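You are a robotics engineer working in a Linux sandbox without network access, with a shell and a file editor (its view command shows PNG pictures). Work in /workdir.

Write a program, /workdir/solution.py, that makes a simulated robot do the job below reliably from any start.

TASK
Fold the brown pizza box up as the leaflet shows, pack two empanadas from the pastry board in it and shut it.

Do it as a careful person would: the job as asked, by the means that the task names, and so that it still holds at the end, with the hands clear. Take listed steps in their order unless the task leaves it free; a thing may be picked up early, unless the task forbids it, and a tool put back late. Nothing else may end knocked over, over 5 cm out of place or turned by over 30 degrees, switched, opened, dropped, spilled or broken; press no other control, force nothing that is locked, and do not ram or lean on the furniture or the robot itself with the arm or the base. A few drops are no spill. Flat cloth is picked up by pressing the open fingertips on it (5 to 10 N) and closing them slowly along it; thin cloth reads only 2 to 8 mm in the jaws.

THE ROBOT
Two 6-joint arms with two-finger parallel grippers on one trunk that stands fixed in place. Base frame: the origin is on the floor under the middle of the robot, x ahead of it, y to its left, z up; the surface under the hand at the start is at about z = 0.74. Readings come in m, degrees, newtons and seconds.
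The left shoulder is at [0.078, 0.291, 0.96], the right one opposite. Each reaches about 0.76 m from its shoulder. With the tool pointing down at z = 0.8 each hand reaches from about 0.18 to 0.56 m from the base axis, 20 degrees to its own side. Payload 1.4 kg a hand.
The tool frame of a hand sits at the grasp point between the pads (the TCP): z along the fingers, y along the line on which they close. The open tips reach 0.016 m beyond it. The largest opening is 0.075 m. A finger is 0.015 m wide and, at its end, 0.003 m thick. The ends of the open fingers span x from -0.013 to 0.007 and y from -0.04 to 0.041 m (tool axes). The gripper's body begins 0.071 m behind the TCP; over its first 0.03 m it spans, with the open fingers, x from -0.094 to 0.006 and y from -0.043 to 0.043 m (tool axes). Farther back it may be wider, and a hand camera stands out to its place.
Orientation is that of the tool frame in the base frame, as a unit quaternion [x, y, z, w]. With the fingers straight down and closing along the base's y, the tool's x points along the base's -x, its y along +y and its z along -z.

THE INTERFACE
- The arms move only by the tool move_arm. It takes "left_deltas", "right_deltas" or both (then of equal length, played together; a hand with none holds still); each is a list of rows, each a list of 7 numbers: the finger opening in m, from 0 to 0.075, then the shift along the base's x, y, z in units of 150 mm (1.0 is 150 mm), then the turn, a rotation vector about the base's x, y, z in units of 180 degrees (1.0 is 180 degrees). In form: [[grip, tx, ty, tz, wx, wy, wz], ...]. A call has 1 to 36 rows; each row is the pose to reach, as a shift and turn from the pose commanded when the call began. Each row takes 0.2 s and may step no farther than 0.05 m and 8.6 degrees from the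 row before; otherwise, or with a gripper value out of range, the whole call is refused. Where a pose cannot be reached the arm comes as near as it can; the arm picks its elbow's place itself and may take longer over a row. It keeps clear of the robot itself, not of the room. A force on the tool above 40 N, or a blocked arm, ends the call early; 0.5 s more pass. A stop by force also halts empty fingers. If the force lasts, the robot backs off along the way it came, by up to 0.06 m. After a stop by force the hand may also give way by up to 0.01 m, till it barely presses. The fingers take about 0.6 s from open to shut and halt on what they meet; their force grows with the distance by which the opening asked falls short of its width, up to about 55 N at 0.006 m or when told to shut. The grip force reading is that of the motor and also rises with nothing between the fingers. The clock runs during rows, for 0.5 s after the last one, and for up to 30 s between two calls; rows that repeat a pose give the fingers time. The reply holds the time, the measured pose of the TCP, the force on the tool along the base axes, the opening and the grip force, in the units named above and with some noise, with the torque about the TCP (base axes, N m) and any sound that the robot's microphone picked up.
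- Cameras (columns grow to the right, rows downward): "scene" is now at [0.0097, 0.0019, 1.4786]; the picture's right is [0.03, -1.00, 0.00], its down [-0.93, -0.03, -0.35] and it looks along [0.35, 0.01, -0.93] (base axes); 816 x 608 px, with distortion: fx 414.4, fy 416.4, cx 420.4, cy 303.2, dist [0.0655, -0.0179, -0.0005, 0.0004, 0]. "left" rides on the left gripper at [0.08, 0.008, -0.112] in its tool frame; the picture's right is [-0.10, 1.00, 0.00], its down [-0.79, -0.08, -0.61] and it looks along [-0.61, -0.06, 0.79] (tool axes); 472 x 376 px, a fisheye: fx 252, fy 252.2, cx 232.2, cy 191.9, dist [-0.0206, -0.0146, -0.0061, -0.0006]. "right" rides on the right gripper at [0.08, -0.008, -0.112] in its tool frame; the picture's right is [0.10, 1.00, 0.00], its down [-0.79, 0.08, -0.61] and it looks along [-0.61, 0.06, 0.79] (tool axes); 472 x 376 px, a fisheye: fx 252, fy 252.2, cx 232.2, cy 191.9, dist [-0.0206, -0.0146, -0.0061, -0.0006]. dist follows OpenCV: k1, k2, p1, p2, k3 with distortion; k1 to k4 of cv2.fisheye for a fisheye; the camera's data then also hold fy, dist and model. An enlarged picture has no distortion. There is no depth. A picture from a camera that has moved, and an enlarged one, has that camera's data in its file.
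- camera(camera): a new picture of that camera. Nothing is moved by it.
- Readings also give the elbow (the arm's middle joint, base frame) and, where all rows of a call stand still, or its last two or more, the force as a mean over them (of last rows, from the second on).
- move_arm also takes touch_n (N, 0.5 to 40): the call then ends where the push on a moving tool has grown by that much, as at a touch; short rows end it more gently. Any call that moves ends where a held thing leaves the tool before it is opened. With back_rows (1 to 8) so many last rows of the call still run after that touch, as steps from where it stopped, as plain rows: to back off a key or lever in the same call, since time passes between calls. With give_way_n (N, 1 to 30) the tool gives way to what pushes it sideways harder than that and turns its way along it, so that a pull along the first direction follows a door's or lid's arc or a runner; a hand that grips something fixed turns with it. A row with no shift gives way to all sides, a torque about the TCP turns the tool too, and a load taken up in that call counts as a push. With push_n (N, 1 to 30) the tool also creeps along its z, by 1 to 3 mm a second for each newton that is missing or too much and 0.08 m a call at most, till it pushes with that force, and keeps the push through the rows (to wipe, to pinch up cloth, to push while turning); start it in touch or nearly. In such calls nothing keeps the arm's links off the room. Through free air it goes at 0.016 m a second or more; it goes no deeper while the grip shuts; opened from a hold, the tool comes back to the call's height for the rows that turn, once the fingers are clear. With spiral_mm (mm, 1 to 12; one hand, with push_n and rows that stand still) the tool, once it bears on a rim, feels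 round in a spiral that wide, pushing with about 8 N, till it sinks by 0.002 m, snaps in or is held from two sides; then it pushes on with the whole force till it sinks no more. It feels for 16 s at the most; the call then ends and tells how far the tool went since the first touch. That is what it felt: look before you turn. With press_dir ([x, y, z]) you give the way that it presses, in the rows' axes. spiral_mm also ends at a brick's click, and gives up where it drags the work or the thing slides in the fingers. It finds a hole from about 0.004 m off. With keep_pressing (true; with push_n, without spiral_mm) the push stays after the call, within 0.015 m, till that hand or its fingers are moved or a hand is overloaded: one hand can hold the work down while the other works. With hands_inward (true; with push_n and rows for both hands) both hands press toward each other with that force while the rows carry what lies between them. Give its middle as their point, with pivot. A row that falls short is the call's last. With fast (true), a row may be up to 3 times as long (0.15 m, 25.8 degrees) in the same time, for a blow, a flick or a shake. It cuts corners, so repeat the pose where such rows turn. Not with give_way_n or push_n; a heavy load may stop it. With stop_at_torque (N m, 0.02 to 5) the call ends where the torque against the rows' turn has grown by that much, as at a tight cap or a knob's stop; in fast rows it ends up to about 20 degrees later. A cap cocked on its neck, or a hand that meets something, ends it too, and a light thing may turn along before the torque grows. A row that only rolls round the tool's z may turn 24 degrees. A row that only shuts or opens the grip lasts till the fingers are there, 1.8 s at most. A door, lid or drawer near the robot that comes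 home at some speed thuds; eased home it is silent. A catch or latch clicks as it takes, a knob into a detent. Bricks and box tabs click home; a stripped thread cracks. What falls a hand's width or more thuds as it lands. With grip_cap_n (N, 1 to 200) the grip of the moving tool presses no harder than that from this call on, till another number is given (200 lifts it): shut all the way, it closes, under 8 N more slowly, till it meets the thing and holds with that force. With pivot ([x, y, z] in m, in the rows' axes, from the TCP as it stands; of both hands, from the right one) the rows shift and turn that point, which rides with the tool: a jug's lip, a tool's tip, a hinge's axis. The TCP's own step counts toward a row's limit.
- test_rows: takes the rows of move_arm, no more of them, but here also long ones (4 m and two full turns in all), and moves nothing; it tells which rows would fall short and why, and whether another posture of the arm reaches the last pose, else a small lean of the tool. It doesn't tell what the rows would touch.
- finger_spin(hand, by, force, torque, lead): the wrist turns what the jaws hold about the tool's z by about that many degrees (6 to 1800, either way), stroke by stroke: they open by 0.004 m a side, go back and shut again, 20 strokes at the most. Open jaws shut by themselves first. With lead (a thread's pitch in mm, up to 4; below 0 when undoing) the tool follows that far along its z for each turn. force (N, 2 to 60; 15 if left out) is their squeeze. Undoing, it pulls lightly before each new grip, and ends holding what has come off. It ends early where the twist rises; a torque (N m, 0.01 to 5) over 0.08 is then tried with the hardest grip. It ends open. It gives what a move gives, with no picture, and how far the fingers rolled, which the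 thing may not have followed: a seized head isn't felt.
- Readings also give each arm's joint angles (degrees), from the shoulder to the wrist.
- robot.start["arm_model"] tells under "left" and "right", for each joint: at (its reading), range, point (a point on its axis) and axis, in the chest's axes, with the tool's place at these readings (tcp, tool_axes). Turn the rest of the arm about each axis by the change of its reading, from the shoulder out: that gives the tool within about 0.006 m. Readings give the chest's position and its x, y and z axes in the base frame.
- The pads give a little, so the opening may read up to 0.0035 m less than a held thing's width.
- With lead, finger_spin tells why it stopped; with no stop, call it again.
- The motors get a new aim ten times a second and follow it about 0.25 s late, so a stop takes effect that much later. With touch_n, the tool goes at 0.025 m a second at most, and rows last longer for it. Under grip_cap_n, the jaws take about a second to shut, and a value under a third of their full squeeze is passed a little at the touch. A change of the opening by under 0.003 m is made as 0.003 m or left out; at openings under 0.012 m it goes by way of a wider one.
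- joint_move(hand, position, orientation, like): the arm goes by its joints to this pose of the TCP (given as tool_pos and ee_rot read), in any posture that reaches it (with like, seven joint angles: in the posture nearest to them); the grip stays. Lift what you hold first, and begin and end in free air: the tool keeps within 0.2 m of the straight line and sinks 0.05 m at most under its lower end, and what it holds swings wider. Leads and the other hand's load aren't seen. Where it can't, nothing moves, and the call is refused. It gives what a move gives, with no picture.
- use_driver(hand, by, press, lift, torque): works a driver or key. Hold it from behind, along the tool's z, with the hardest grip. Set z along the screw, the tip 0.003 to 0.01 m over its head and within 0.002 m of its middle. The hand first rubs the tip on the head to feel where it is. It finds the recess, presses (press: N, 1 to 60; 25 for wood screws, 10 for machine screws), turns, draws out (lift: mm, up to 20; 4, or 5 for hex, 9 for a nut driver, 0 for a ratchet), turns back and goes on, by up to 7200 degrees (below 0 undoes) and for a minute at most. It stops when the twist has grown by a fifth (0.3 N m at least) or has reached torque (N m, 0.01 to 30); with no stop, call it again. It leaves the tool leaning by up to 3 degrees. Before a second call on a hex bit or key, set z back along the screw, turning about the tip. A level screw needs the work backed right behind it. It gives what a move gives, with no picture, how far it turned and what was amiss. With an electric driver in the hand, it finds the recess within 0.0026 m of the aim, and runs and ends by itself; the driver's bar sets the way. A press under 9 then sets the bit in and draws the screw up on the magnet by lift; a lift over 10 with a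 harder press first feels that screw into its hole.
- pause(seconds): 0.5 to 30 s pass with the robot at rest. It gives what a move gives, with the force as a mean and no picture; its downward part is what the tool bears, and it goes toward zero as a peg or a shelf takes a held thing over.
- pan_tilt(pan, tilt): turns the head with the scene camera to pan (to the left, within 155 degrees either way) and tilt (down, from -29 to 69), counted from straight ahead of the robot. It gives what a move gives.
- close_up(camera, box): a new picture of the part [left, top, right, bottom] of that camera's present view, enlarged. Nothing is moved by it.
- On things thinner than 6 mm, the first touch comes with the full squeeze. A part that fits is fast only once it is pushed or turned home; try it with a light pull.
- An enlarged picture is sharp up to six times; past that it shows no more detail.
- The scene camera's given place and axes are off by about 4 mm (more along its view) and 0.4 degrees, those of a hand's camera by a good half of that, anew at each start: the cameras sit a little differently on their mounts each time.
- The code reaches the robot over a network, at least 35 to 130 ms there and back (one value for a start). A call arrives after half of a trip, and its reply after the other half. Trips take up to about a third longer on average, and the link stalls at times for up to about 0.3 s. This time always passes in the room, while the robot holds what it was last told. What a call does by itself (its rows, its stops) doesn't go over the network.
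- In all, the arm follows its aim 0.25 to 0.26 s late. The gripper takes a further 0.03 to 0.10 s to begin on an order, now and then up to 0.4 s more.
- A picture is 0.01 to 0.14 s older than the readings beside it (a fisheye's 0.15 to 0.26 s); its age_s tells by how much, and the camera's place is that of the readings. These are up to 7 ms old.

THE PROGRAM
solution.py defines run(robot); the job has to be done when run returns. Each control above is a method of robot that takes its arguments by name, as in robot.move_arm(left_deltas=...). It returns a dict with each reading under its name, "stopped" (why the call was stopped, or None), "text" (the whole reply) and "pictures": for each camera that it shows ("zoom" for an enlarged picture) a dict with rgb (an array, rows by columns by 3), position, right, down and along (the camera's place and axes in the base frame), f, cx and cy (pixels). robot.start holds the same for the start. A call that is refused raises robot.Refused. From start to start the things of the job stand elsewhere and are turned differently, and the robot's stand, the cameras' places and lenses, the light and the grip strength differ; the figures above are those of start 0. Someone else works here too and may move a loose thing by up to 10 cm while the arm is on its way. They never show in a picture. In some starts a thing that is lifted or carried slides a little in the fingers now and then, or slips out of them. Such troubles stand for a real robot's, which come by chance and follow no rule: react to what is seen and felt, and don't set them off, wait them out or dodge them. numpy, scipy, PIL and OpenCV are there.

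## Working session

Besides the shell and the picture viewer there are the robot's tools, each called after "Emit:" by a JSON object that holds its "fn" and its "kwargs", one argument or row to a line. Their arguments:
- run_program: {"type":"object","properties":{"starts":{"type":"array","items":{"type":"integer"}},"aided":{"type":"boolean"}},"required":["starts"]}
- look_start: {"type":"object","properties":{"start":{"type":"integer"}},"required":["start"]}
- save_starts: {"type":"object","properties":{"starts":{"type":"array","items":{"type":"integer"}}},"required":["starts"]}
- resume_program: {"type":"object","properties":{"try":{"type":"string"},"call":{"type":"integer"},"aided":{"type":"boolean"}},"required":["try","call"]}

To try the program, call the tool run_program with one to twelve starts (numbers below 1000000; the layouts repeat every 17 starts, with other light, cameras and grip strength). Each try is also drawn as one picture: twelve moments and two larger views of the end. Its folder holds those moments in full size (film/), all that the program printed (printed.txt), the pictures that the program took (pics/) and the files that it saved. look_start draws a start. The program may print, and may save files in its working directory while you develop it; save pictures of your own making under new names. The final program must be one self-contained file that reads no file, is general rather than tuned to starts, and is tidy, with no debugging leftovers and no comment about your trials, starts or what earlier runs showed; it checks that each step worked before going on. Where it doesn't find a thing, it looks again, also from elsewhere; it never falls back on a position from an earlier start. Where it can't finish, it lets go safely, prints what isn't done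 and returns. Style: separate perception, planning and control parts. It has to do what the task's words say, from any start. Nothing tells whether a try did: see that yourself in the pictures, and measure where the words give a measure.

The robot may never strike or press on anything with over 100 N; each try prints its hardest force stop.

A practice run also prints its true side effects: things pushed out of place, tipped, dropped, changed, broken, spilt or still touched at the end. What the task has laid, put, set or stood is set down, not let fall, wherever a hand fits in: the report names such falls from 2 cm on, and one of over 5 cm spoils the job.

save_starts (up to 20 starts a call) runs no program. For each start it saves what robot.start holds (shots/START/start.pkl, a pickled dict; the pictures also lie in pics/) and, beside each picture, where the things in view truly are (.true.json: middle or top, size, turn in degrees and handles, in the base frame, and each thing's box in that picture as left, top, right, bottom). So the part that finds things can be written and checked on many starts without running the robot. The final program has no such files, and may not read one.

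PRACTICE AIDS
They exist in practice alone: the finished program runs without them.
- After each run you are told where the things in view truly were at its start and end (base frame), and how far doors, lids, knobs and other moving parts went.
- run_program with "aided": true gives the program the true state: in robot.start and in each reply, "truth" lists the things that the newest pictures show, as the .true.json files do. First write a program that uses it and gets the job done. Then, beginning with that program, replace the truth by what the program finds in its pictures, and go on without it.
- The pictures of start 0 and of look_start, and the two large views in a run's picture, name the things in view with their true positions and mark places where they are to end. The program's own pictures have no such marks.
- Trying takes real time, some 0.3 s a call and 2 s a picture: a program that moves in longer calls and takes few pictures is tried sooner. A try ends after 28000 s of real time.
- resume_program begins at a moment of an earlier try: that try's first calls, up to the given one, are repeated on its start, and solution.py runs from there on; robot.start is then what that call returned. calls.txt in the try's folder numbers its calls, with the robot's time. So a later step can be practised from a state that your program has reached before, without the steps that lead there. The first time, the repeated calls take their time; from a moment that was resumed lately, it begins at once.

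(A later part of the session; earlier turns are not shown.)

```bash
cd /workdir; cat src/c_kinematics.py src/d_control.py src/d_eyes.py
```

```text
# ---------------------------------------------------------------------------------------
# The arms' kinematics and shape
# ---------------------------------------------------------------------------------------

class Chain:
    """The six joints of an arm: swing, shoulder, elbow, wrist pitch, wrist yaw and roll."""

    def __init__(self, start, hand):
        model, used = start["arm_model"][hand], [0, 1, 3, 4, 5, 6]
        chest = np.array(start["chest position"])
        points, axes = 1000 * (np.array(model["point"])[used] + chest), np.array(model["axis"])[used]
        tcp, tool = 1000 * (np.array(model["tcp"]) + chest), np.array(model["tool_axes"]).T
        wrist = points[4] + axes[4] * ((points[5] - points[4]) @ axes[4])
        self.base = np.r_[points[0, :2], points[1, 2]]
        self.lengths = np.linalg.norm(np.diff([self.base, *points[1:4], wrist], axis=0), axis=1).tolist()
        self.wrist = (wrist - tcp) @ tool
        q = self.joints(tcp, tool)
        signs = np.sign((self.linkage(q).joint_axes * axes).sum(1))
        travel = np.radians(np.array(model["range"]) - np.array(model["at"])[:, None])[used]
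        self.limits = np.sort(q[:, None] + signs[:, None] * travel, axis=1)
        self.limits[2, 0] = np.radians(15)      # a straighter elbow is too near its dead point

    def joints(self, tcp, axes):
        """The joint angles for this pose of the tool; beyond reach, those of the stretched arm."""
        offset, upper, fore, drop = self.lengths
        wrist = tcp + axes @ self.wrist - self.base
        swing = atan2(wrist[1], wrist[0])
        out, across = np.array([[cos(swing), sin(swing), 0], [-sin(swing), cos(swing), 0]])
        x, z = axes[:, 0], axes[:, 2]
        pitch = atan2(z @ out, z[2]) % (2 * np.pi)
        far, high = wrist @ out - offset - drop * sin(pitch), wrist[2] - drop * cos(pitch)
        elbow = acos(max(-1, min(1, (far ** 2 + high ** 2 - upper ** 2 - fore ** 2) / (2 * upper * fore))))
        shoulder = atan2(far, high) - atan2(fore * sin(elbow), upper + fore * cos(elbow))
        yaw_axis = sin(pitch) * Z - cos(pitch) * out
        yaw, roll = asin(max(-1, min(1, z @ across))), atan2(x @ cross(z, yaw_axis), -(x @ yaw_axis))
        return np.array([swing, shoulder, elbow, pitch - shoulder - elbow, yaw, roll])

    def linkage(self, q):
        out, across = np.array([[cos(q[0]), sin(q[0]), 0], [-sin(q[0]), cos(q[0]), 0]])
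        points = [self.base]
        for length, pitch in zip(self.lengths, (np.pi / 2, q[1], q[1] + q[2], q[1] + q[2] + q[3])):
            along = sin(pitch) * out + cos(pitch) * Z
            points.append(points[-1] + length * along)
        yaw_axis, z = cross(along, across), along * cos(q[4]) + across * sin(q[4])
        x = cross(z, yaw_axis) * sin(q[5]) - yaw_axis * cos(q[5])
        axes = np.array([x, cross(z, x), z]).T
        return Linkage(points[-1] - axes @ self.wrist, axes, np.array(points + points[-1:]),
                       np.array([Z, across, across, across, yaw_axis, -z]))


@dataclass
class Linkage:
    tcp: np.ndarray
    axes: np.ndarray
    joint_points: np.ndarray
    joint_axes: np.ndarray

    def torques(self, wrench):
        """At the joints, for a force and a torque that the tool exerts at its TCP."""
        return (self.joint_axes * (np.cross(self.tcp - self.joint_points, wrench[:3]) + wrench[3:])).sum(1)

    def loads(self):
        """About what the arm's own weight puts on each joint, in N m."""
        _, shoulder, elbow, pitch, wrist, _ = self.joint_points
        places = np.array([(shoulder + elbow) / 2, elbow, (elbow + pitch) / 2, pitch,
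                           wrist + 39.5 * self.joint_axes[4], self.tcp + self.axes @ (-40, 0, -110)])
        masses, last_joint = np.array([1.0, 0.5, 0.6, 0.4, 0.4, 0.9]), np.array([1, 1, 2, 2, 3, 5])
        levers = (np.cross(places[None] - self.joint_points[:, None], -Z) * self.joint_axes[:, None]).sum(2)
        return 0.0098 * (levers * masses * (last_joint >= np.arange(6)[:, None])).sum(1)


def _shell(*spans):
    grid = np.stack(np.meshgrid(*(np.linspace(a, b, int(np.ceil((b - a) / 12)) + 1) for a, b in spans)), -1)
    outer = np.ones(grid.shape[:3], bool)
    outer[1:-1, 1:-1, 1:-1] = False
    return grid[outer]


def _finger():
    depths, backs, thicknesses = np.array([(0, 1, 2), (12, -7, 3.5), (24, -16, 5), (36, -27, 8),
                                           (48, -40, 13), (60, -55, 18), (72, -72, 22), (84, -90, 22)]).T
    points = []
    for depth in (*range(0, 48, 4), 48, 60, 72, 84):
        back, thickness = np.interp(depth, depths, backs), np.interp(depth, depths, thicknesses)
        for x in np.linspace(back, 6, 2 + int((6 - back) / (5 if depth < 48 else 12))):
            points += [(x, 0, TIP[2] - depth), (x, thickness, TIP[2] - depth)]
    return np.array(points)


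# In the tool's axes: the end of the shut fingers, one finger, and the rest of the hand.
TIP = np.array([3.5, 0, 16.0])
FINGER = _finger()
PALM = _shell((-94, 6), (-43, 43), (-101, -71))
HOUSING = np.vstack([PALM, _shell((55, 103), (-28, 28), (-140, -98)), _shell((0, 55), (-20, 20), (-140, -115)),
                     [(-44 + 42 * cos(a), 42 * sin(a), z) for a in np.arange(0, 6.28, 0.35)
                      for z in range(-190, -104, 12)]])
WIDEST, LINK_RADIUS = 75.0, 40.0
SHELF_FRONT, SHELF_LEVELS = 177.0, (870.0, 955.0)       # the trunk's shelf, with a margin


class Shape:
    """Points on an arm in one posture."""

    def __init__(self, linkage, opening):
        self.linkage = linkage
        finger = FINGER + (0, max(opening, 0) / 2, 0)
        self.local = np.vstack([finger, finger * (1, -1, 1), HOUSING])
        self.hand = self.local @ linkage.axes.T + linkage.tcp

    @cached_property
    def links(self):
        ends = self.linkage.joint_points[1:5]
        return np.vstack([np.linspace(a, b, n) for a, b, n in zip(ends, ends[1:], (9, 9, 4))])

    @cached_property
    def tree(self):
        return cKDTree(self.hand)

    @property
    def above_tips(self):
        return self.hand[self.local[:, 2] < TIP[2] - 14]

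    @property
    def shelf_gap(self):
        level = (self.hand[:, 2] > SHELF_LEVELS[0]) & (self.hand[:, 2] < SHELF_LEVELS[1])
        return self.hand[level, 0].min(initial=np.inf) - SHELF_FRONT

    def gap(self, other):
        return min(self.tree.query(other.hand, distance_upper_bound=40)[0].min(),
                   self.tree.query(other.links)[0].min() - LINK_RADIUS,
                   other.tree.query(self.links)[0].min() - LINK_RADIUS,
                   np.linalg.norm(self.links[:, None] - other.links, axis=2).min() - 2 * LINK_RADIUS)

    def solids(self):
        """Convex pieces that cover the arm: fingers and palm first."""
        cuts = np.cumsum([len(FINGER), len(FINGER), len(PALM)])
        cube = 1.2 * LINK_RADIUS * np.array(list(itertools.product((-1, 1), repeat=3)))
        return np.split(self.hand, cuts) + [np.vstack([a + cube, b + cube])
                                            for a, b in zip(self.links, self.links[1:])]


# ---------------------------------------------------------------------------------------
# Control: soft arms that follow aims
# ---------------------------------------------------------------------------------------

SHUT = -1.0         # as an opening: squeeze
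NO_WRENCH = np.zeros(6)
NO_CAP = 200


@dataclass
class Aim:
    """A pose for a hand, the force and torque it is to exert there, and the rows it may take."""

    tcp: np.ndarray
    axes: np.ndarray
    opening: float = 0.0
    wrench: np.ndarray = field(default_factory=NO_WRENCH.copy)
    rows: int = 0           # 0: as many as the distance needs
    box: Box = None         # the box's state at that moment, where it differs from the stroke's start


def easing(rows):
    """Shares of a way, one for each row, that end gently."""
    return np.r_[np.arange(1, rows), rows - np.array([0.45, 0.12, 0])] / rows


class Arm:
    """Knows where a hand really is, and commands beyond an aim by what the joints will lag.

    `goal` is the wanted (joint angles, opening, wrench); `sense` is the way each joint last turned.
    """

    STIFFNESS = 1000.0 * np.array([80, 80, 80, 10, 10, 10])     # N mm for each radian
    FRICTION = np.radians([0.42, 0, 0, 0.6, 0.9, 0.95])
    FRICTION_BY_LOAD = np.radians([0, 0.17, 0.19, 0.5, 0.5, 0])
    SAG = np.radians([0, 0.1, 0.15, 0.1, 0, 0])
    PLAY = np.radians([0.2, 0.05, 0.05, 0.25, 0.25, 0.7])

    def __init__(self, hand, start):
        self.hand = hand
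        self.motor_chain = Chain(start, hand)       # as the robot reads itself
        self.chain = copy.copy(self.motor_chain)    # as calibrated
        self.offsets, self.mount = np.zeros(6), np.zeros(6)
        self.sense, self.learned_friction = np.zeros(6), np.zeros((2, 6))
        self.read(start)
        self.accept_pose(min(self.opening, WIDEST))

    def read(self, reply):
        self.read_tcp = 1000 * np.array(reply[self.hand + "_tool_pos"])
        self.read_axes = Rotation.from_quat(reply[self.hand + "_ee_rot"]).as_matrix()
        self.read_joints = self.motor_chain.joints(self.read_tcp, self.read_axes)
        self.opening = 1000 * reply[self.hand + "_opening"]

    def accept_pose(self, opening):
        """After a stop the robot counts its commands from the pose that it reads."""
        self.commanded = (self.read_tcp, self.read_axes, opening)
        self.goal = (self.joints, opening, NO_WRENCH)

    @property
    def joints(self):
        return self.read_joints + self.offsets - self.PLAY * self.sense

    @property
    def pose(self):
        return self.chain.linkage(self.joints)

    @property
    def aim(self):
        linkage = self.chain.linkage(self.goal[0])
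        return Aim(linkage.tcp, linkage.axes, *self.goal[1:])

    @property
    def shape(self):
        return Shape(self.pose, self.opening)

    def allows(self, q, margin):
        room = self.chain.limits + self.offsets[:, None] - q[:, None]
        return max(room[:, 0].max(), -room[:, 1].min()) < -np.radians(margin)

    def pushing(self, q, wrench):
        """The joint angles to command so that the hand, held back at q, exerts the wrench."""
        return q + self.chain.linkage(q).torques(wrench) / self.STIFFNESS if wrench.any() else q

    def camera_motion(self):
        """The rigid motion from where the robot reads the hand's camera to where it really is."""
        pose = self.pose
        rotation = pose.axes @ from_rotvec(self.mount[3:]) @ self.read_axes.T
        return rotation, pose.tcp + pose.axes @ self.mount[:3] - rotation @ self.read_tcp

    def calibrate(self, sightings, touches):
        """Fits the joints' offsets, the arm's foot and the camera's mount; returns the misfit in mm.

        A sighting is (joint angles, TCP, axes) as the camera tells them; a touch is (joint angles, height).
        """
        spread = np.r_[[0.04] * 6, [2.5] * 3, [0.004] * 3, [5] * 3]

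        def misfits(x):
            found = []
            for q, tcp, axes in sightings:
                pose = self.motor_chain.linkage(q + x[:6])
                found += [tcp - pose.tcp - pose.axes @ x[6:9] - x[12:],
                          170 * to_rotvec(axes @ (pose.axes @ from_rotvec(x[9:12])).T)]
            for q, height in touches:
                pose = self.motor_chain.linkage(q + x[:6])
                found.append([2 * (height - (pose.tcp + pose.axes @ TIP)[2] - x[14])])
            return np.concatenate(found)

        x = least_squares(lambda x: np.r_[misfits(x), 0.7 * x / spread], np.zeros(15), x_scale=spread,
                          loss="soft_l1", f_scale=2).x
        self.goal = (self.goal[0] + x[:6] - self.offsets, *self.goal[1:])
        self.offsets, self.mount, self.chain.base = x[:6], x[6:12], self.motor_chain.base + x[12:]
        note(self.hand, "offsets", np.degrees(x[:6]), "mount", x[6:9], "foot", x[12:], "misfits", misfits(x))
        return np.sqrt(np.mean(misfits(x) ** 2))

    def path(self, aims, speed, spin):
        """Goals for each row along straight lines through the aims."""
        goals, a = [], self.aim
        for b in aims:
            rotation = to_rotvec(b.axes @ a.axes.T)
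            length, angle = norm(b.tcp - a.tcp), np.degrees(norm(rotation))
            rows = b.rows or max(1, int(np.ceil(5 * max(length / speed, angle / spin) - 1e-6)))
            gentle = b is aims[-1] and not b.rows and max(length / 8, angle / 1.7) > rows
            for t in easing(rows) if gentle else np.arange(1, rows + 1) / rows:
                q = self.chain.joints(a.tcp + t * (b.tcp - a.tcp), from_rotvec(t * rotation) @ a.axes)
                if not self.allows(q, 1.5):
                    raise Setback(f"the {self.hand} hand cannot reach")
                opening = b.opening if SHUT in (a.opening, b.opening) else a.opening + t * (b.opening - a.opening)
                goals.append((q, opening, a.wrench + t * (b.wrench - a.wrench)))
            a = b
        return goals

    def command(self, goal):
        """Makes this the goal; returns the (TCP, axes, opening) to ask of the robot for it."""
        q, opening, wrench = goal
        self.sense = np.clip(self.sense + (q - self.goal[0]) / np.radians(0.05), -1, 1)
        self.goal = goal
        friction = (self.FRICTION + self.FRICTION_BY_LOAD * np.abs(self.chain.linkage(q).loads())
                    + np.where(self.sense > 0, *self.learned_friction))
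        asked = self.motor_chain.linkage(self.pushing(q, wrench) - self.offsets - self.SAG
                                         + (friction + self.PLAY) * self.sense)
        return asked.tcp, asked.axes, float(np.clip(opening, 0, WIDEST))

    def learn(self):
        """Corrects the friction terms by what the free hand falls short; False if it is on its aim."""
        pose, aim = self.pose, self.aim
        if norm(pose.tcp - aim.tcp) < 1.2 and norm(to_rotvec(pose.axes @ aim.axes.T)) < 0.012:
            return False
        for j, error in enumerate(self.goal[0] - self.joints):
            least = np.radians((0.08, 0.08, 0.1, 0.15, 0.15, 0.3)[j])
            if abs(error) > least:
                if abs(self.sense[j]) == 1:
                    terms = self.learned_friction[int(self.sense[j] < 0)]
                    terms[j] = np.clip(terms[j] + 0.8 * error * self.sense[j], -0.012, 0.02)
                if error * self.sense[j] > 0 or abs(error) > 2 * least:
                    self.sense[j] = np.sign(error)
        return True


class Bot:
    """Both arms, and the line to the robot."""

    def __init__(self, robot):
        self.robot = robot
        self.arms = {hand: Arm(hand, robot.start) for hand in HANDS}
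        self.clicks = 0

    def call(self, name, **arguments):
        reply = getattr(self.robot, name)(**arguments)
        if "left_tool_pos" in reply:
            for arm in self.arms.values():
                arm.read(reply)
        self.clicks += sum(line.count("click") for line in reply["text"].splitlines() if line.startswith("heard"))
        return reply

    def move(self, aims, speed=150, spin=25, cap=None):
        """Takes each hand through its aims. False if something slipped from the fingers on the way."""
        return self.play({hand: self.arms[hand].path(aims[hand], speed, spin) for hand in aims}, cap)

    def play(self, paths, cap=None):
        before = {hand: (arm.goal, arm.sense) for hand, arm in self.arms.items()}
        commands = self._commands(paths)
        for first in range(0, len(next(iter(commands.values()))), 36):
            batch = {hand: poses[first:first + 36] for hand, poses in commands.items()}
            arguments = {f"{hand}_deltas": self._rows(hand, poses) for hand, poses in batch.items()}
            try:
                reply = self.call("move_arm", **arguments, **({"grip_cap_n": cap} if cap else {}))
            except self.robot.Refused as refusal:
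                for hand in paths:
                    arm = self.arms[hand]
                    arm.goal, arm.sense = before[hand] if first == 0 else ((arm.joints, *arm.goal[1:]), arm.sense)
                raise Setback(f"a move was refused: {refusal}") from refusal
            if reply["stopped"] or "short" in reply["text"]:
                return self._stopped(reply["stopped"] or "a row fell short", paths)
            for hand, poses in batch.items():
                self.arms[hand].commanded = poses[-1]
        return True

    def settle(self, hand, rounds=3):
        arm = self.arms[hand]
        for _ in range(rounds):
            if arm.learn():
                self.play({hand: [arm.goal] * 2})

    def _commands(self, paths):
        """The poses to ask for, as many for each hand, in steps that the robot accepts."""
        commands = {hand: [self.arms[hand].commanded] for hand in paths}
        for row in range(max(map(len, paths.values()))):
            steps = {hand: (commands[hand][-1], self.arms[hand].command(path[min(row, len(path) - 1)]))
                     for hand, path in paths.items()}
            turns = {hand: to_rotvec(b[1] @ a[1].T) for hand, (a, b) in steps.items()}
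            parts = 1 + int(max(max(norm(b[0] - a[0]) / 48, np.degrees(norm(turns[hand])) / 8.3)
                                for hand, (a, b) in steps.items()))
            for hand, (a, b) in steps.items():
                commands[hand] += [(a[0] + t * (b[0] - a[0]), from_rotvec(t * turns[hand]) @ a[1], b[2])
                                   for t in np.arange(1, parts + 1) / parts]
        return {hand: poses[1:] for hand, poses in commands.items()}

    def _rows(self, hand, poses):
        tcp, axes, _ = self.arms[hand].commanded
        return [[opening / 1000, *((p - tcp) / 150).tolist(), *(to_rotvec(r @ axes.T) / np.pi).tolist()]
                for p, r, opening in poses]

    def _stopped(self, reason, paths):
        note("STOP", reason)
        pressing = {hand: [arm.goal] * 3 for hand, arm in self.arms.items()
                    if hand not in paths and arm.goal[2].any()}
        for arm in self.arms.values():
            arm.accept_pose(np.clip(arm.opening, 0, WIDEST))
        if "held thing" not in reason:
            raise Setback(reason)
        if pressing:
            self.play(pressing)
        return False


class Eyes:
    """Takes pictures with the robot masked out, through cameras that have been put right."""

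    SHELF = np.array([(x, y, 900.0) for x in (-100, 160) for y in np.linspace(-430, 430, 9)])

    def __init__(self, bot):
        self.bot = bot
        self.head_motion, self.last_whole = (np.eye(3), np.zeros(3)), None

    def scene(self, middle=None, radius=None):
        """The whole view, or the part that shows `radius` to either side of `middle`."""
        if middle is None:
            view = self.last_whole = View(self.bot.call("camera", camera="scene")["pictures"]["scene"])
        else:
            whole = self.last_whole.moved(*self.head_motion)
            size = np.array(whole.hidden.shape[::-1])
            half = radius * whole.focal[0] / ((middle - whole.origin) @ whole.axes[2]) * size / size[0]
            centre = np.clip(whole.project(middle), half, size - half)
            part = np.r_[centre - half, centre + half].astype(int).tolist()
            view = View(self.bot.call("close_up", camera="scene", box=part)["pictures"]["zoom"])
        view = view.moved(*self.head_motion)
        view.hide([self.SHELF] + [solid for arm in self.bot.arms.values() for solid in arm.shape.solids()], 3)
        return view

    def around(self, box):
        rim = np.vstack(list(box.corners().values()))
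        return self.scene((rim.min(0) + rim.max(0)) / 2, max(np.ptp(rim[:, 1]) / 2, np.ptp(rim[:, 0]) / 1.5) + 50)

    def hand(self, hand):
        picture = self.bot.call("camera", camera=hand)["pictures"][hand]
        view = View(picture).moved(*self.bot.arms[hand].camera_motion())
        view.hide(self.bot.arms[hand].shape.solids()[:3] + self.bot.arms[other(hand)].shape.solids(), 7)
        return view

    def find_blank(self, table):
        """Finds the flat blank anywhere in view, and puts the scene camera right by it."""
        self.head_motion = (np.eye(3), np.zeros(3))
        view = self.scene()
        box = search_box(view, Box((400, 100, table), 0), range(-180, 180, 5))
        box = fit_box([BoxMatch(view, box)], box)
        view = self.around(box)
        match = BoxMatch(view, box)
        box = fit_box([match], box)
        *motion, agreeing = sight_blank(view, box)
        note("blank", box.place, match.agreement(box), agreeing, np.degrees(to_rotvec(motion[0])) * 10)
        if min(match.agreement(box)) < 0.7 or agreeing < 120:
            return None
        self.head_motion = motion
        return box

    def box_from_above(self, box, watch, guess):
        for _ in range(3):
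            view = self.around(box)
            match = BoxMatch(view, box)
            note_view(self, "scene", view, box, watch, guess)
            starts = [box, box.folded(guess)] if guess else [box]
            fitted = max((fit_box([match], start, watch) for start in starts), key=match.score)
            if match.agreement(fitted)[0] > 0.85 and norm(fitted.origin - box.origin) < 25:
                return fitted
            note("lost", match.agreement(fitted), fitted.place - box.place)
            box = search_box(self.scene(), fitted, np.arange(-45, 46, 5) + box.yaw)
        raise Setback("the box is not seen")

    def box_from_hand(self, hand, box, watch):
        view = self.hand(hand)
        match = BoxMatch(view, box)
        note_view(self, hand, view, box, watch, {})
        fitted = fit_box([match], box, watch)
        if match.agreement(fitted)[0] < 0.85 or norm((fitted.place - box.place) * (1, 1, 2.5)) > 22:
            note("lost", match.agreement(fitted), fitted.place - box.place)
            raise Setback("the box is not where it was")
        return fitted

    def sight_hand(self, hand, box):
        """One sighting for `Arm.calibrate`, or none if too little of the blank's outline is found."""
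        arm, view = self.bot.arms[hand], self.hand(hand)
        aimed = aim_at_blank(view, box)
        *motion, agreeing = sight_blank(aimed, box)
        seen, (rotation, shift) = aimed.moved(*motion), arm.camera_motion()
        turned = seen.axes.T @ view.axes
        note("sighting", hand, agreeing, np.degrees(to_rotvec(turned)), seen.origin - view.origin)
        tcp = seen.origin + turned @ (rotation @ arm.read_tcp + shift - view.origin)
        return [(arm.joints - arm.offsets, tcp, turned @ rotation @ arm.read_axes)] if agreeing > 60 else []

    def table(self, box, nearest, leftmost):
        """The empanadas, and the map of all that stands around the box."""
        view = self.scene()
        note_view(self, "whole", view, box, {}, {})
        empanadas = dev_empanadas(self, view, box)
        return empanadas, Surroundings(view, box, empanadas, nearest, leftmost)

    def empanada_under(self, hand, empanada):
        view = self.hand(hand)
        note_view(self, "pick", view, None, empanada, {})
        return empanada
```

```bash
cd /workdir; sed -n 1,330p src/e_strokes.py
```

```text
# ---------------------------------------------------------------------------------------
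# Control: the strokes of one hand
# ---------------------------------------------------------------------------------------

def leaning(lean):
    """The rotation that leans an upright thing's top toward (u, v) by so many degrees."""
    return from_rotvec(np.radians([-lean[1], lean[0], 0]))


class Stroke:
    """What one hand does, held with its camera at a bearing from u and its top leaning toward (u, v).

    `keys` are the poses by which the planner judges it; the hand is brought to `hover` before `run`.
    """

    touches = ()        # the panels that the fingers may meet above their tips
    on_board = False

    def __init__(self, hand, box, camera, lean, cost, **details):
        self.hand, self.box, self.camera, self.lean, self.cost = hand, box, camera, np.array(lean, float), cost
        self.__dict__.update(details)

    def __repr__(self):
        return f"{type(self).__name__}({self.hand}, {self.camera}, {self.lean})"

    def hover(self):
        return self.keys()[0]

    def axes(self, tilt=(0, 0)):
        return self.box.axes @ leaning(tilt) @ leaning(self.lean) @ turn(Z, self.camera - 180) @ DOWN

    def tip(self, axes, opening, finger):
        """From the TCP to the end of the finger that lies toward `finger` (u, v), or to between the two."""
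        side = 0 if finger is None else np.sign(self.box.axes[:, :2] @ finger @ axes[:, 1])
        return axes @ (TIP + side * opening / 2 * Y)

    def at(self, place, opening=0.0, finger=None, force=(0, 0, 0), rows=0, tilt=(0, 0), grip=None, folds=None):
        """The aim that has that fingertip at a place on the box and pushing with `force`."""
        axes = self.axes(tilt)
        tip, force = self.tip(axes, opening, finger), self.box.axes @ force
        return Aim(self.box.point(place) - tip, axes, opening if grip is None else grip,
                   np.r_[force, cross(tip, force)], rows, folds and self.box.folded(folds))

    def where(self, bot, finger=None):
        arm = bot.arms[self.hand]
        pose = arm.pose
        return self.box.local(pose.tcp + self.tip(pose.axes, arm.opening, finger))

    def go(self, bot, *aims, **options):
        kept = bot.move({self.hand: aims}, **options)
        note_move(bot, self)
        return kept

    def rise(self, bot, by, **options):
        aim = bot.arms[self.hand].aim
        self.go(bot, Aim(aim.tcp + by * Z, aim.axes, aim.opening), **options)


class Peer(Stroke):
    """Holds the hand's camera over a place."""

    def keys(self):
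        return [self.at(self.place, WIDEST)]


class Hold(Stroke):
    """Presses the box down at a spot with the shut fingers."""

    def hover(self):
        return self.at((*self.spot, 80))

    def keys(self):
        return [self.at((*self.spot, CARD), force=(0, 0, -self.force), rows=3)]

    def run(self, bot):
        self.go(bot, self.at((*self.spot, 11)), self.at((*self.spot, CARD), rows=2), *self.keys())


class Drag(Stroke):
    """Slides the box through the places of `way` under the open fingertips."""

    PRESS, SLIDING = 10, 0.48

    def pressing(self, box, toward=None, z=CARD, rows=0):
        way = np.zeros(3) if toward is None else toward.point((*self.spot, 0)) - box.point((*self.spot, 0))
        box = toward or box
        force = self.PRESS * (z == CARD) * (self.SLIDING * way / max(norm(way), 15) @ box.axes - Z)
        aim = Stroke(self.hand, box, self.camera, self.lean, 0).at((*self.spot, z), 70, force=force, rows=rows)
        return replace(aim, box=box)

    def keys(self):
        way = [self.box, *self.way]
        return [self.pressing(self.box, z=75), self.pressing(self.box),
                *map(self.pressing, way, way[1:]), self.pressing(way[-1], z=75)]

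    def run(self, bot):
        self.go(bot, self.pressing(self.box, z=12))
        bot.settle(self.hand, 1)
        self.go(bot, self.pressing(self.box, z=4, rows=2), self.pressing(self.box, rows=3))
        for start, end in zip([self.box, *self.way], self.way):
            moving = self.pressing(start, end)
            lead = np.r_[moving.wrench[:3], cross(self.pressing(start).axes @ TIP, moving.wrench[:3])]
            self.go(bot, replace(self.pressing(start), wrench=lead, rows=2), moving, speed=70, spin=15)
        self.go(bot, self.pressing(end, rows=2), self.pressing(end, z=4, rows=3), self.pressing(end, z=75))


class Tow(Stroke):
    """Takes the folded box by its front wall through the places of `way`."""

    touches = ("front wall", "wall top", "inner wall")

    def on_wall(self, box, z, opening, rows=0):
        aim = Stroke(self.hand, box, self.camera, self.lean, 0).at((0, -73, z), opening, rows=rows)
        return replace(aim, box=box)

    def keys(self):
        return [self.on_wall(self.box, 85, 30), *(self.on_wall(box, 24, 30) for box in (self.box, *self.way))]

    def run(self, bot):
        self.go(bot, self.on_wall(self.box, 24, 30))
        self.go(bot, self.on_wall(self.box, 24, SHUT, 8), cap=12)
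        self.go(bot, *(self.on_wall(box, 24, SHUT) for box in self.way), speed=80, spin=15)
        self.go(bot, self.on_wall(self.way[-1], 24, 30, 4), self.on_wall(self.way[-1], 85, 30), cap=NO_CAP)


class FlapStroke(Stroke):
    """A stroke across the crease of `panel`, `aside` from its middle; x counts outward from the crease."""

    def __init__(self, *stance, panel, aside):
        super().__init__(*stance)
        self.panel, self.touches = panel, (panel, "wall top") if panel == "inner wall" else (panel,)
        self.outward, self.length = PANELS[panel].outward[:2], PANELS[panel].length
        self.crease = PANELS[panel].hinge[:2] + aside * np.abs(self.outward[::-1])
        self.slid = 0.0     # how much farther out the crease is felt than it was seen

    @property
    def angle(self):
        return max(self.box.angles[self.panel], 0)

    def across(self, x, z, force=(0, 0), **details):
        return self.at((*self.crease + self.outward * (x + self.slid), z),
                       force=(*self.outward * force[0], force[1]), **details)

    def felt(self, bot, finger=None):
        place = self.where(bot, finger)
        return (place[:2] - self.crease) @ self.outward - self.slid, place[2]


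class Pinch(FlapStroke):
    """One finger presses the card `inset` behind the crease; the other one closes on the flap's edge."""

    def pressing(self, inset, z, roll, opening, rows=0, force=0, grip=None):
        return self.across(-inset, z, (0, -force), opening=opening, finger=-self.outward, rows=rows,
                           tilt=-roll * self.outward, grip=grip)

    def underside(self, inset, angle, radius):
        """A point of the flap as seen from the pressing fingertip."""
        c, s = cos_sin(angle)
        return np.array([inset + radius * c + CARD / 2 * s, radius * s - CARD / 2 * (c + 1)])

    def roll_for(self, inset, angle, overlap=0):
        """The roll at which the closing finger reaches `overlap` past the flap's edge."""
        x, z = self.underside(inset, angle, self.length)
        return np.degrees(atan2(z, x) - asin(min(1, overlap / np.hypot(x, z))))

    def opening_for(self, inset, angle, roll):
        c, s = cos_sin(roll)
        x, z = self.underside(inset, angle, np.linspace(0, self.length, 90))
        return max((x * c + z * s)[np.r_[(z * c > x * s)[:-1], True]])

    def take_bearings(self, bot, angle):
        """With the edge between the fingers: the true inset."""
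        inset = bot.arms[self.hand].opening + 0.7 - self.underside(0, angle, self.length)[0]
        self.slid += inset + self.felt(bot, -self.outward)[0]
        return inset


class FirstLift(Pinch):
    """Takes a flat flap by its edge and rolls the hand, so that the flap stays a little off the table."""

    PRESS = 29

    def keys(self):
        inset = 68 - self.length
        return [self.pressing(inset, 70, 0, WIDEST), self.pressing(inset, CARD, -3, WIDEST, force=self.PRESS),
                self.pressing(inset, CARD, 26, WIDEST, force=self.PRESS)]

    def run(self, bot):
        inset, press = 68 - self.length, self.PRESS
        self.go(bot, self.pressing(inset, 10 + self.length * cos_sin(self.angle)[1], -3, WIDEST))
        bot.settle(self.hand)
        self.go(bot, self.pressing(inset, CARD, -3, WIDEST, 2), self.pressing(inset, CARD, -3, WIDEST, 3, press))
        self.go(bot, self.pressing(inset, CARD, -3, WIDEST, 1, press, SHUT),
                self.pressing(inset, CARD, -1.8, 68, 7, press, SHUT), cap=7)
        if bot.arms[self.hand].opening < self.length + 5:
            raise Setback("the fingers missed the edge")
        inset = self.take_bearings(bot, 0)
        top = max(angle for angle in range(20, 51) if self.roll_for(inset, angle) <= 26)
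        aims = [self.pressing(inset, CARD, -1.8, inset + self.length, 2, press, SHUT)]
        for angle in np.linspace(0, top, 6)[1:]:
            roll = self.roll_for(inset, angle)
            opening = self.opening_for(inset, angle, roll)
            aims.append(self.pressing(inset, CARD, roll, opening, 1, press, SHUT))
        self.go(bot, *aims, cap=24)
        self.go(bot, self.pressing(inset, CARD, roll, WIDEST, 3, 16),
                self.pressing(inset, CARD, 0.6 * roll, WIDEST, 2, 10), self.pressing(inset, 9, 0.3 * roll, WIDEST, 2),
                self.pressing(inset, 75, 0, WIDEST), cap=NO_CAP)


class Curl(Pinch):
    """Bends a lifted flap further; the lid's flap is then laid right over, so that it stays square."""

    PRESS = 28

    @property
    def inset(self):
        return min(42, 68 - self.underside(0, self.angle, self.length)[0])

    def keys(self):
        return [self.pressing(self.inset, 70, 0, WIDEST),
                *(self.pressing(self.inset, CARD, roll, WIDEST, force=self.PRESS) for roll in (-2, 25))]

    def run(self, bot):
        inset, press, edge = self.inset, self.PRESS, self.underside(0, self.angle, self.length)[1]
        self.go(bot, self.pressing(inset, edge + 14, -2, WIDEST))
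        bot.settle(self.hand)
        self.go(bot, *(self.pressing(inset, z, -2, WIDEST, rows, force)
                       for z, rows, force in ((8, 4, 0), (1, 2, 0), (1, 2, 2), (CARD, 3, press))))
        if self.angle < 60:
            self.go(bot, self.pressing(inset, CARD, -2, WIDEST, 1, press, 50),
                    self.pressing(inset, CARD, 0, 69, 7, press, 50), cap=5)
            inset = self.take_bearings(bot, self.angle + 6)
            top, aims = max(angle for angle in range(10, 97) if self.roll_for(inset, angle, edge + 1) < 25), []
            for angle in np.linspace(self.angle + 6, top, 7)[1:]:
                roll = self.roll_for(inset, angle, edge + 1)
                opening = self.opening_for(inset, angle, roll)
                aims.append(self.pressing(inset, CARD, roll, opening, 2, press, opening - 4))
            self.go(bot, *aims, cap=7)
            if top < 82 or self.panel != "flap":
                self.go(bot, self.pressing(inset, CARD, roll, 72, 3, press),
                        self.pressing(inset, CARD, 10, WIDEST, 2, press / 2), self.pressing(inset, 12, 0, WIDEST, 2),
                        self.pressing(inset, 75, 0, WIDEST), cap=NO_CAP)
                return
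        else:
            self.go(bot, self.pressing(inset, CARD, 22, 62, 5, press))
        self.lay_over(bot, inset)

    def lay_over(self, bot, inset):
        aims = []
        for angle in (110, 125, 140, 155, 176):
            x, z = self.underside(inset, angle, 21)
            roll = min(22, np.degrees(atan2(z, x)))
            opening = self.opening_for(inset, angle, roll)
            aims.append(self.pressing(inset, CARD, roll, opening, 3, self.PRESS))
        self.go(bot, *aims, cap=10)
        aims = []
        for angle in (160, 135, 120, 105, 90, 72):      # let back gently, or it springs too far
            x, z = self.underside(0, angle, 25 if aims else 21)
            aims.append(self.across(x, z + CARD, opening=34 if aims else opening, finger=self.outward, rows=3,
                                    tilt=-5 * self.outward))
        self.go(bot, *aims)
        self.rise(bot, 55, cap=NO_CAP)


class Sweep(FlapStroke):
    """The shut fingers catch a lifted side, raise it and press it well over, so that it stays upright."""

    PEAK = 152

    def __init__(self, *stance, **details):
        super().__init__(*stance, **details)
        self.touches += tuple(name for name in PANELS if PANELS[name].parent == self.panel)
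        self.radius = 0.72 * self.length

    @staticmethod
    def push(angle, inward, onward):
        c, s = cos_sin(angle)
        return -inward * c - onward * s, -inward * s + onward * c

    def on_arc(self, angle, force, rows=0):
        c, s = cos_sin(angle)
        return self.across(self.radius * c + 3 * s, 2 + self.radius * s - 2 * c, self.push(angle - 8, 0, force),
                           rows=rows)

    def keys(self):
        return [self.across(self.length + 14, 75), self.across(self.length + 14, 2),
                self.across(self.length, 10, (-6, 2)), self.on_arc(100, 4), self.across(-28, 18, (-5, -20))]

    def reached(self, bot):
        x, z = self.felt(bot)
        return np.degrees(acos(min(1, (x - 4) / self.length)) if x > 4 else atan2(z - 3, x - 3))

    def run(self, bot):
        x, z = self.length * np.array(cos_sin(self.angle))
        under = min(max(z, 6), 11)
        z = max(z - under, 0)
        self.go(bot, self.across(x + 14, z + 9))
        bot.settle(self.hand, 1)
        self.go(bot, self.across(x + 14, z, (0, -1), rows=3), self.across(x + 3, z, (-2, -1), rows=3),
                self.across(x + 3, z, (-6 if self.angle < 25 else -2.5, 0), rows=3))
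        if self.angle < 25 and self.felt(bot)[0] < x - 16:
            raise Setback("the fingers slid over the edge")
        for angles in ((22, 34), (46, 58), (70,)):
            aims = [self.across(self.length * cos_sin(angle)[0] + 4, self.length * cos_sin(angle)[1] - under,
                                self.push(angle, 6 * min(1, (85 - angle) / 45), 2.8), rows=2)
                    for angle in angles if angle > self.angle + 4]
            if aims:
                self.go(bot, *aims)
        force, goal = 3.9, None
        for _ in range(8):
            angle = self.reached(bot)
            if goal:    # what the hand still lags tells how much force was missing
                stiffness = 0.17 + 0.33 * cos_sin(angle)[0] ** 2
                force = np.clip(force + 0.6 * np.radians(goal - angle) * self.radius * stiffness, 1, 8)
            if angle > 124:
                break
            goal = min(angle + 26, 134)
            self.go(bot, self.on_arc(goal, force, 3))
        self.go(bot, self.on_arc(142, force + 1, 3), self.on_arc(142, force + 1, 3))
        for force in (8, 11, 14, 17, 20):
            self.go(bot, self.across(-28.4, 18.3, (-force / 4, -force), rows=3))
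            if self.reached(bot) > self.PEAK:
                break
        r = self.radius
        self.go(bot, self.across(-0.7 * r, 0.8 * r, (0, -1), rows=2), self.across(-0.3 * r, r, rows=3),
                self.across(14, r, rows=3), self.across(16, 80))
```

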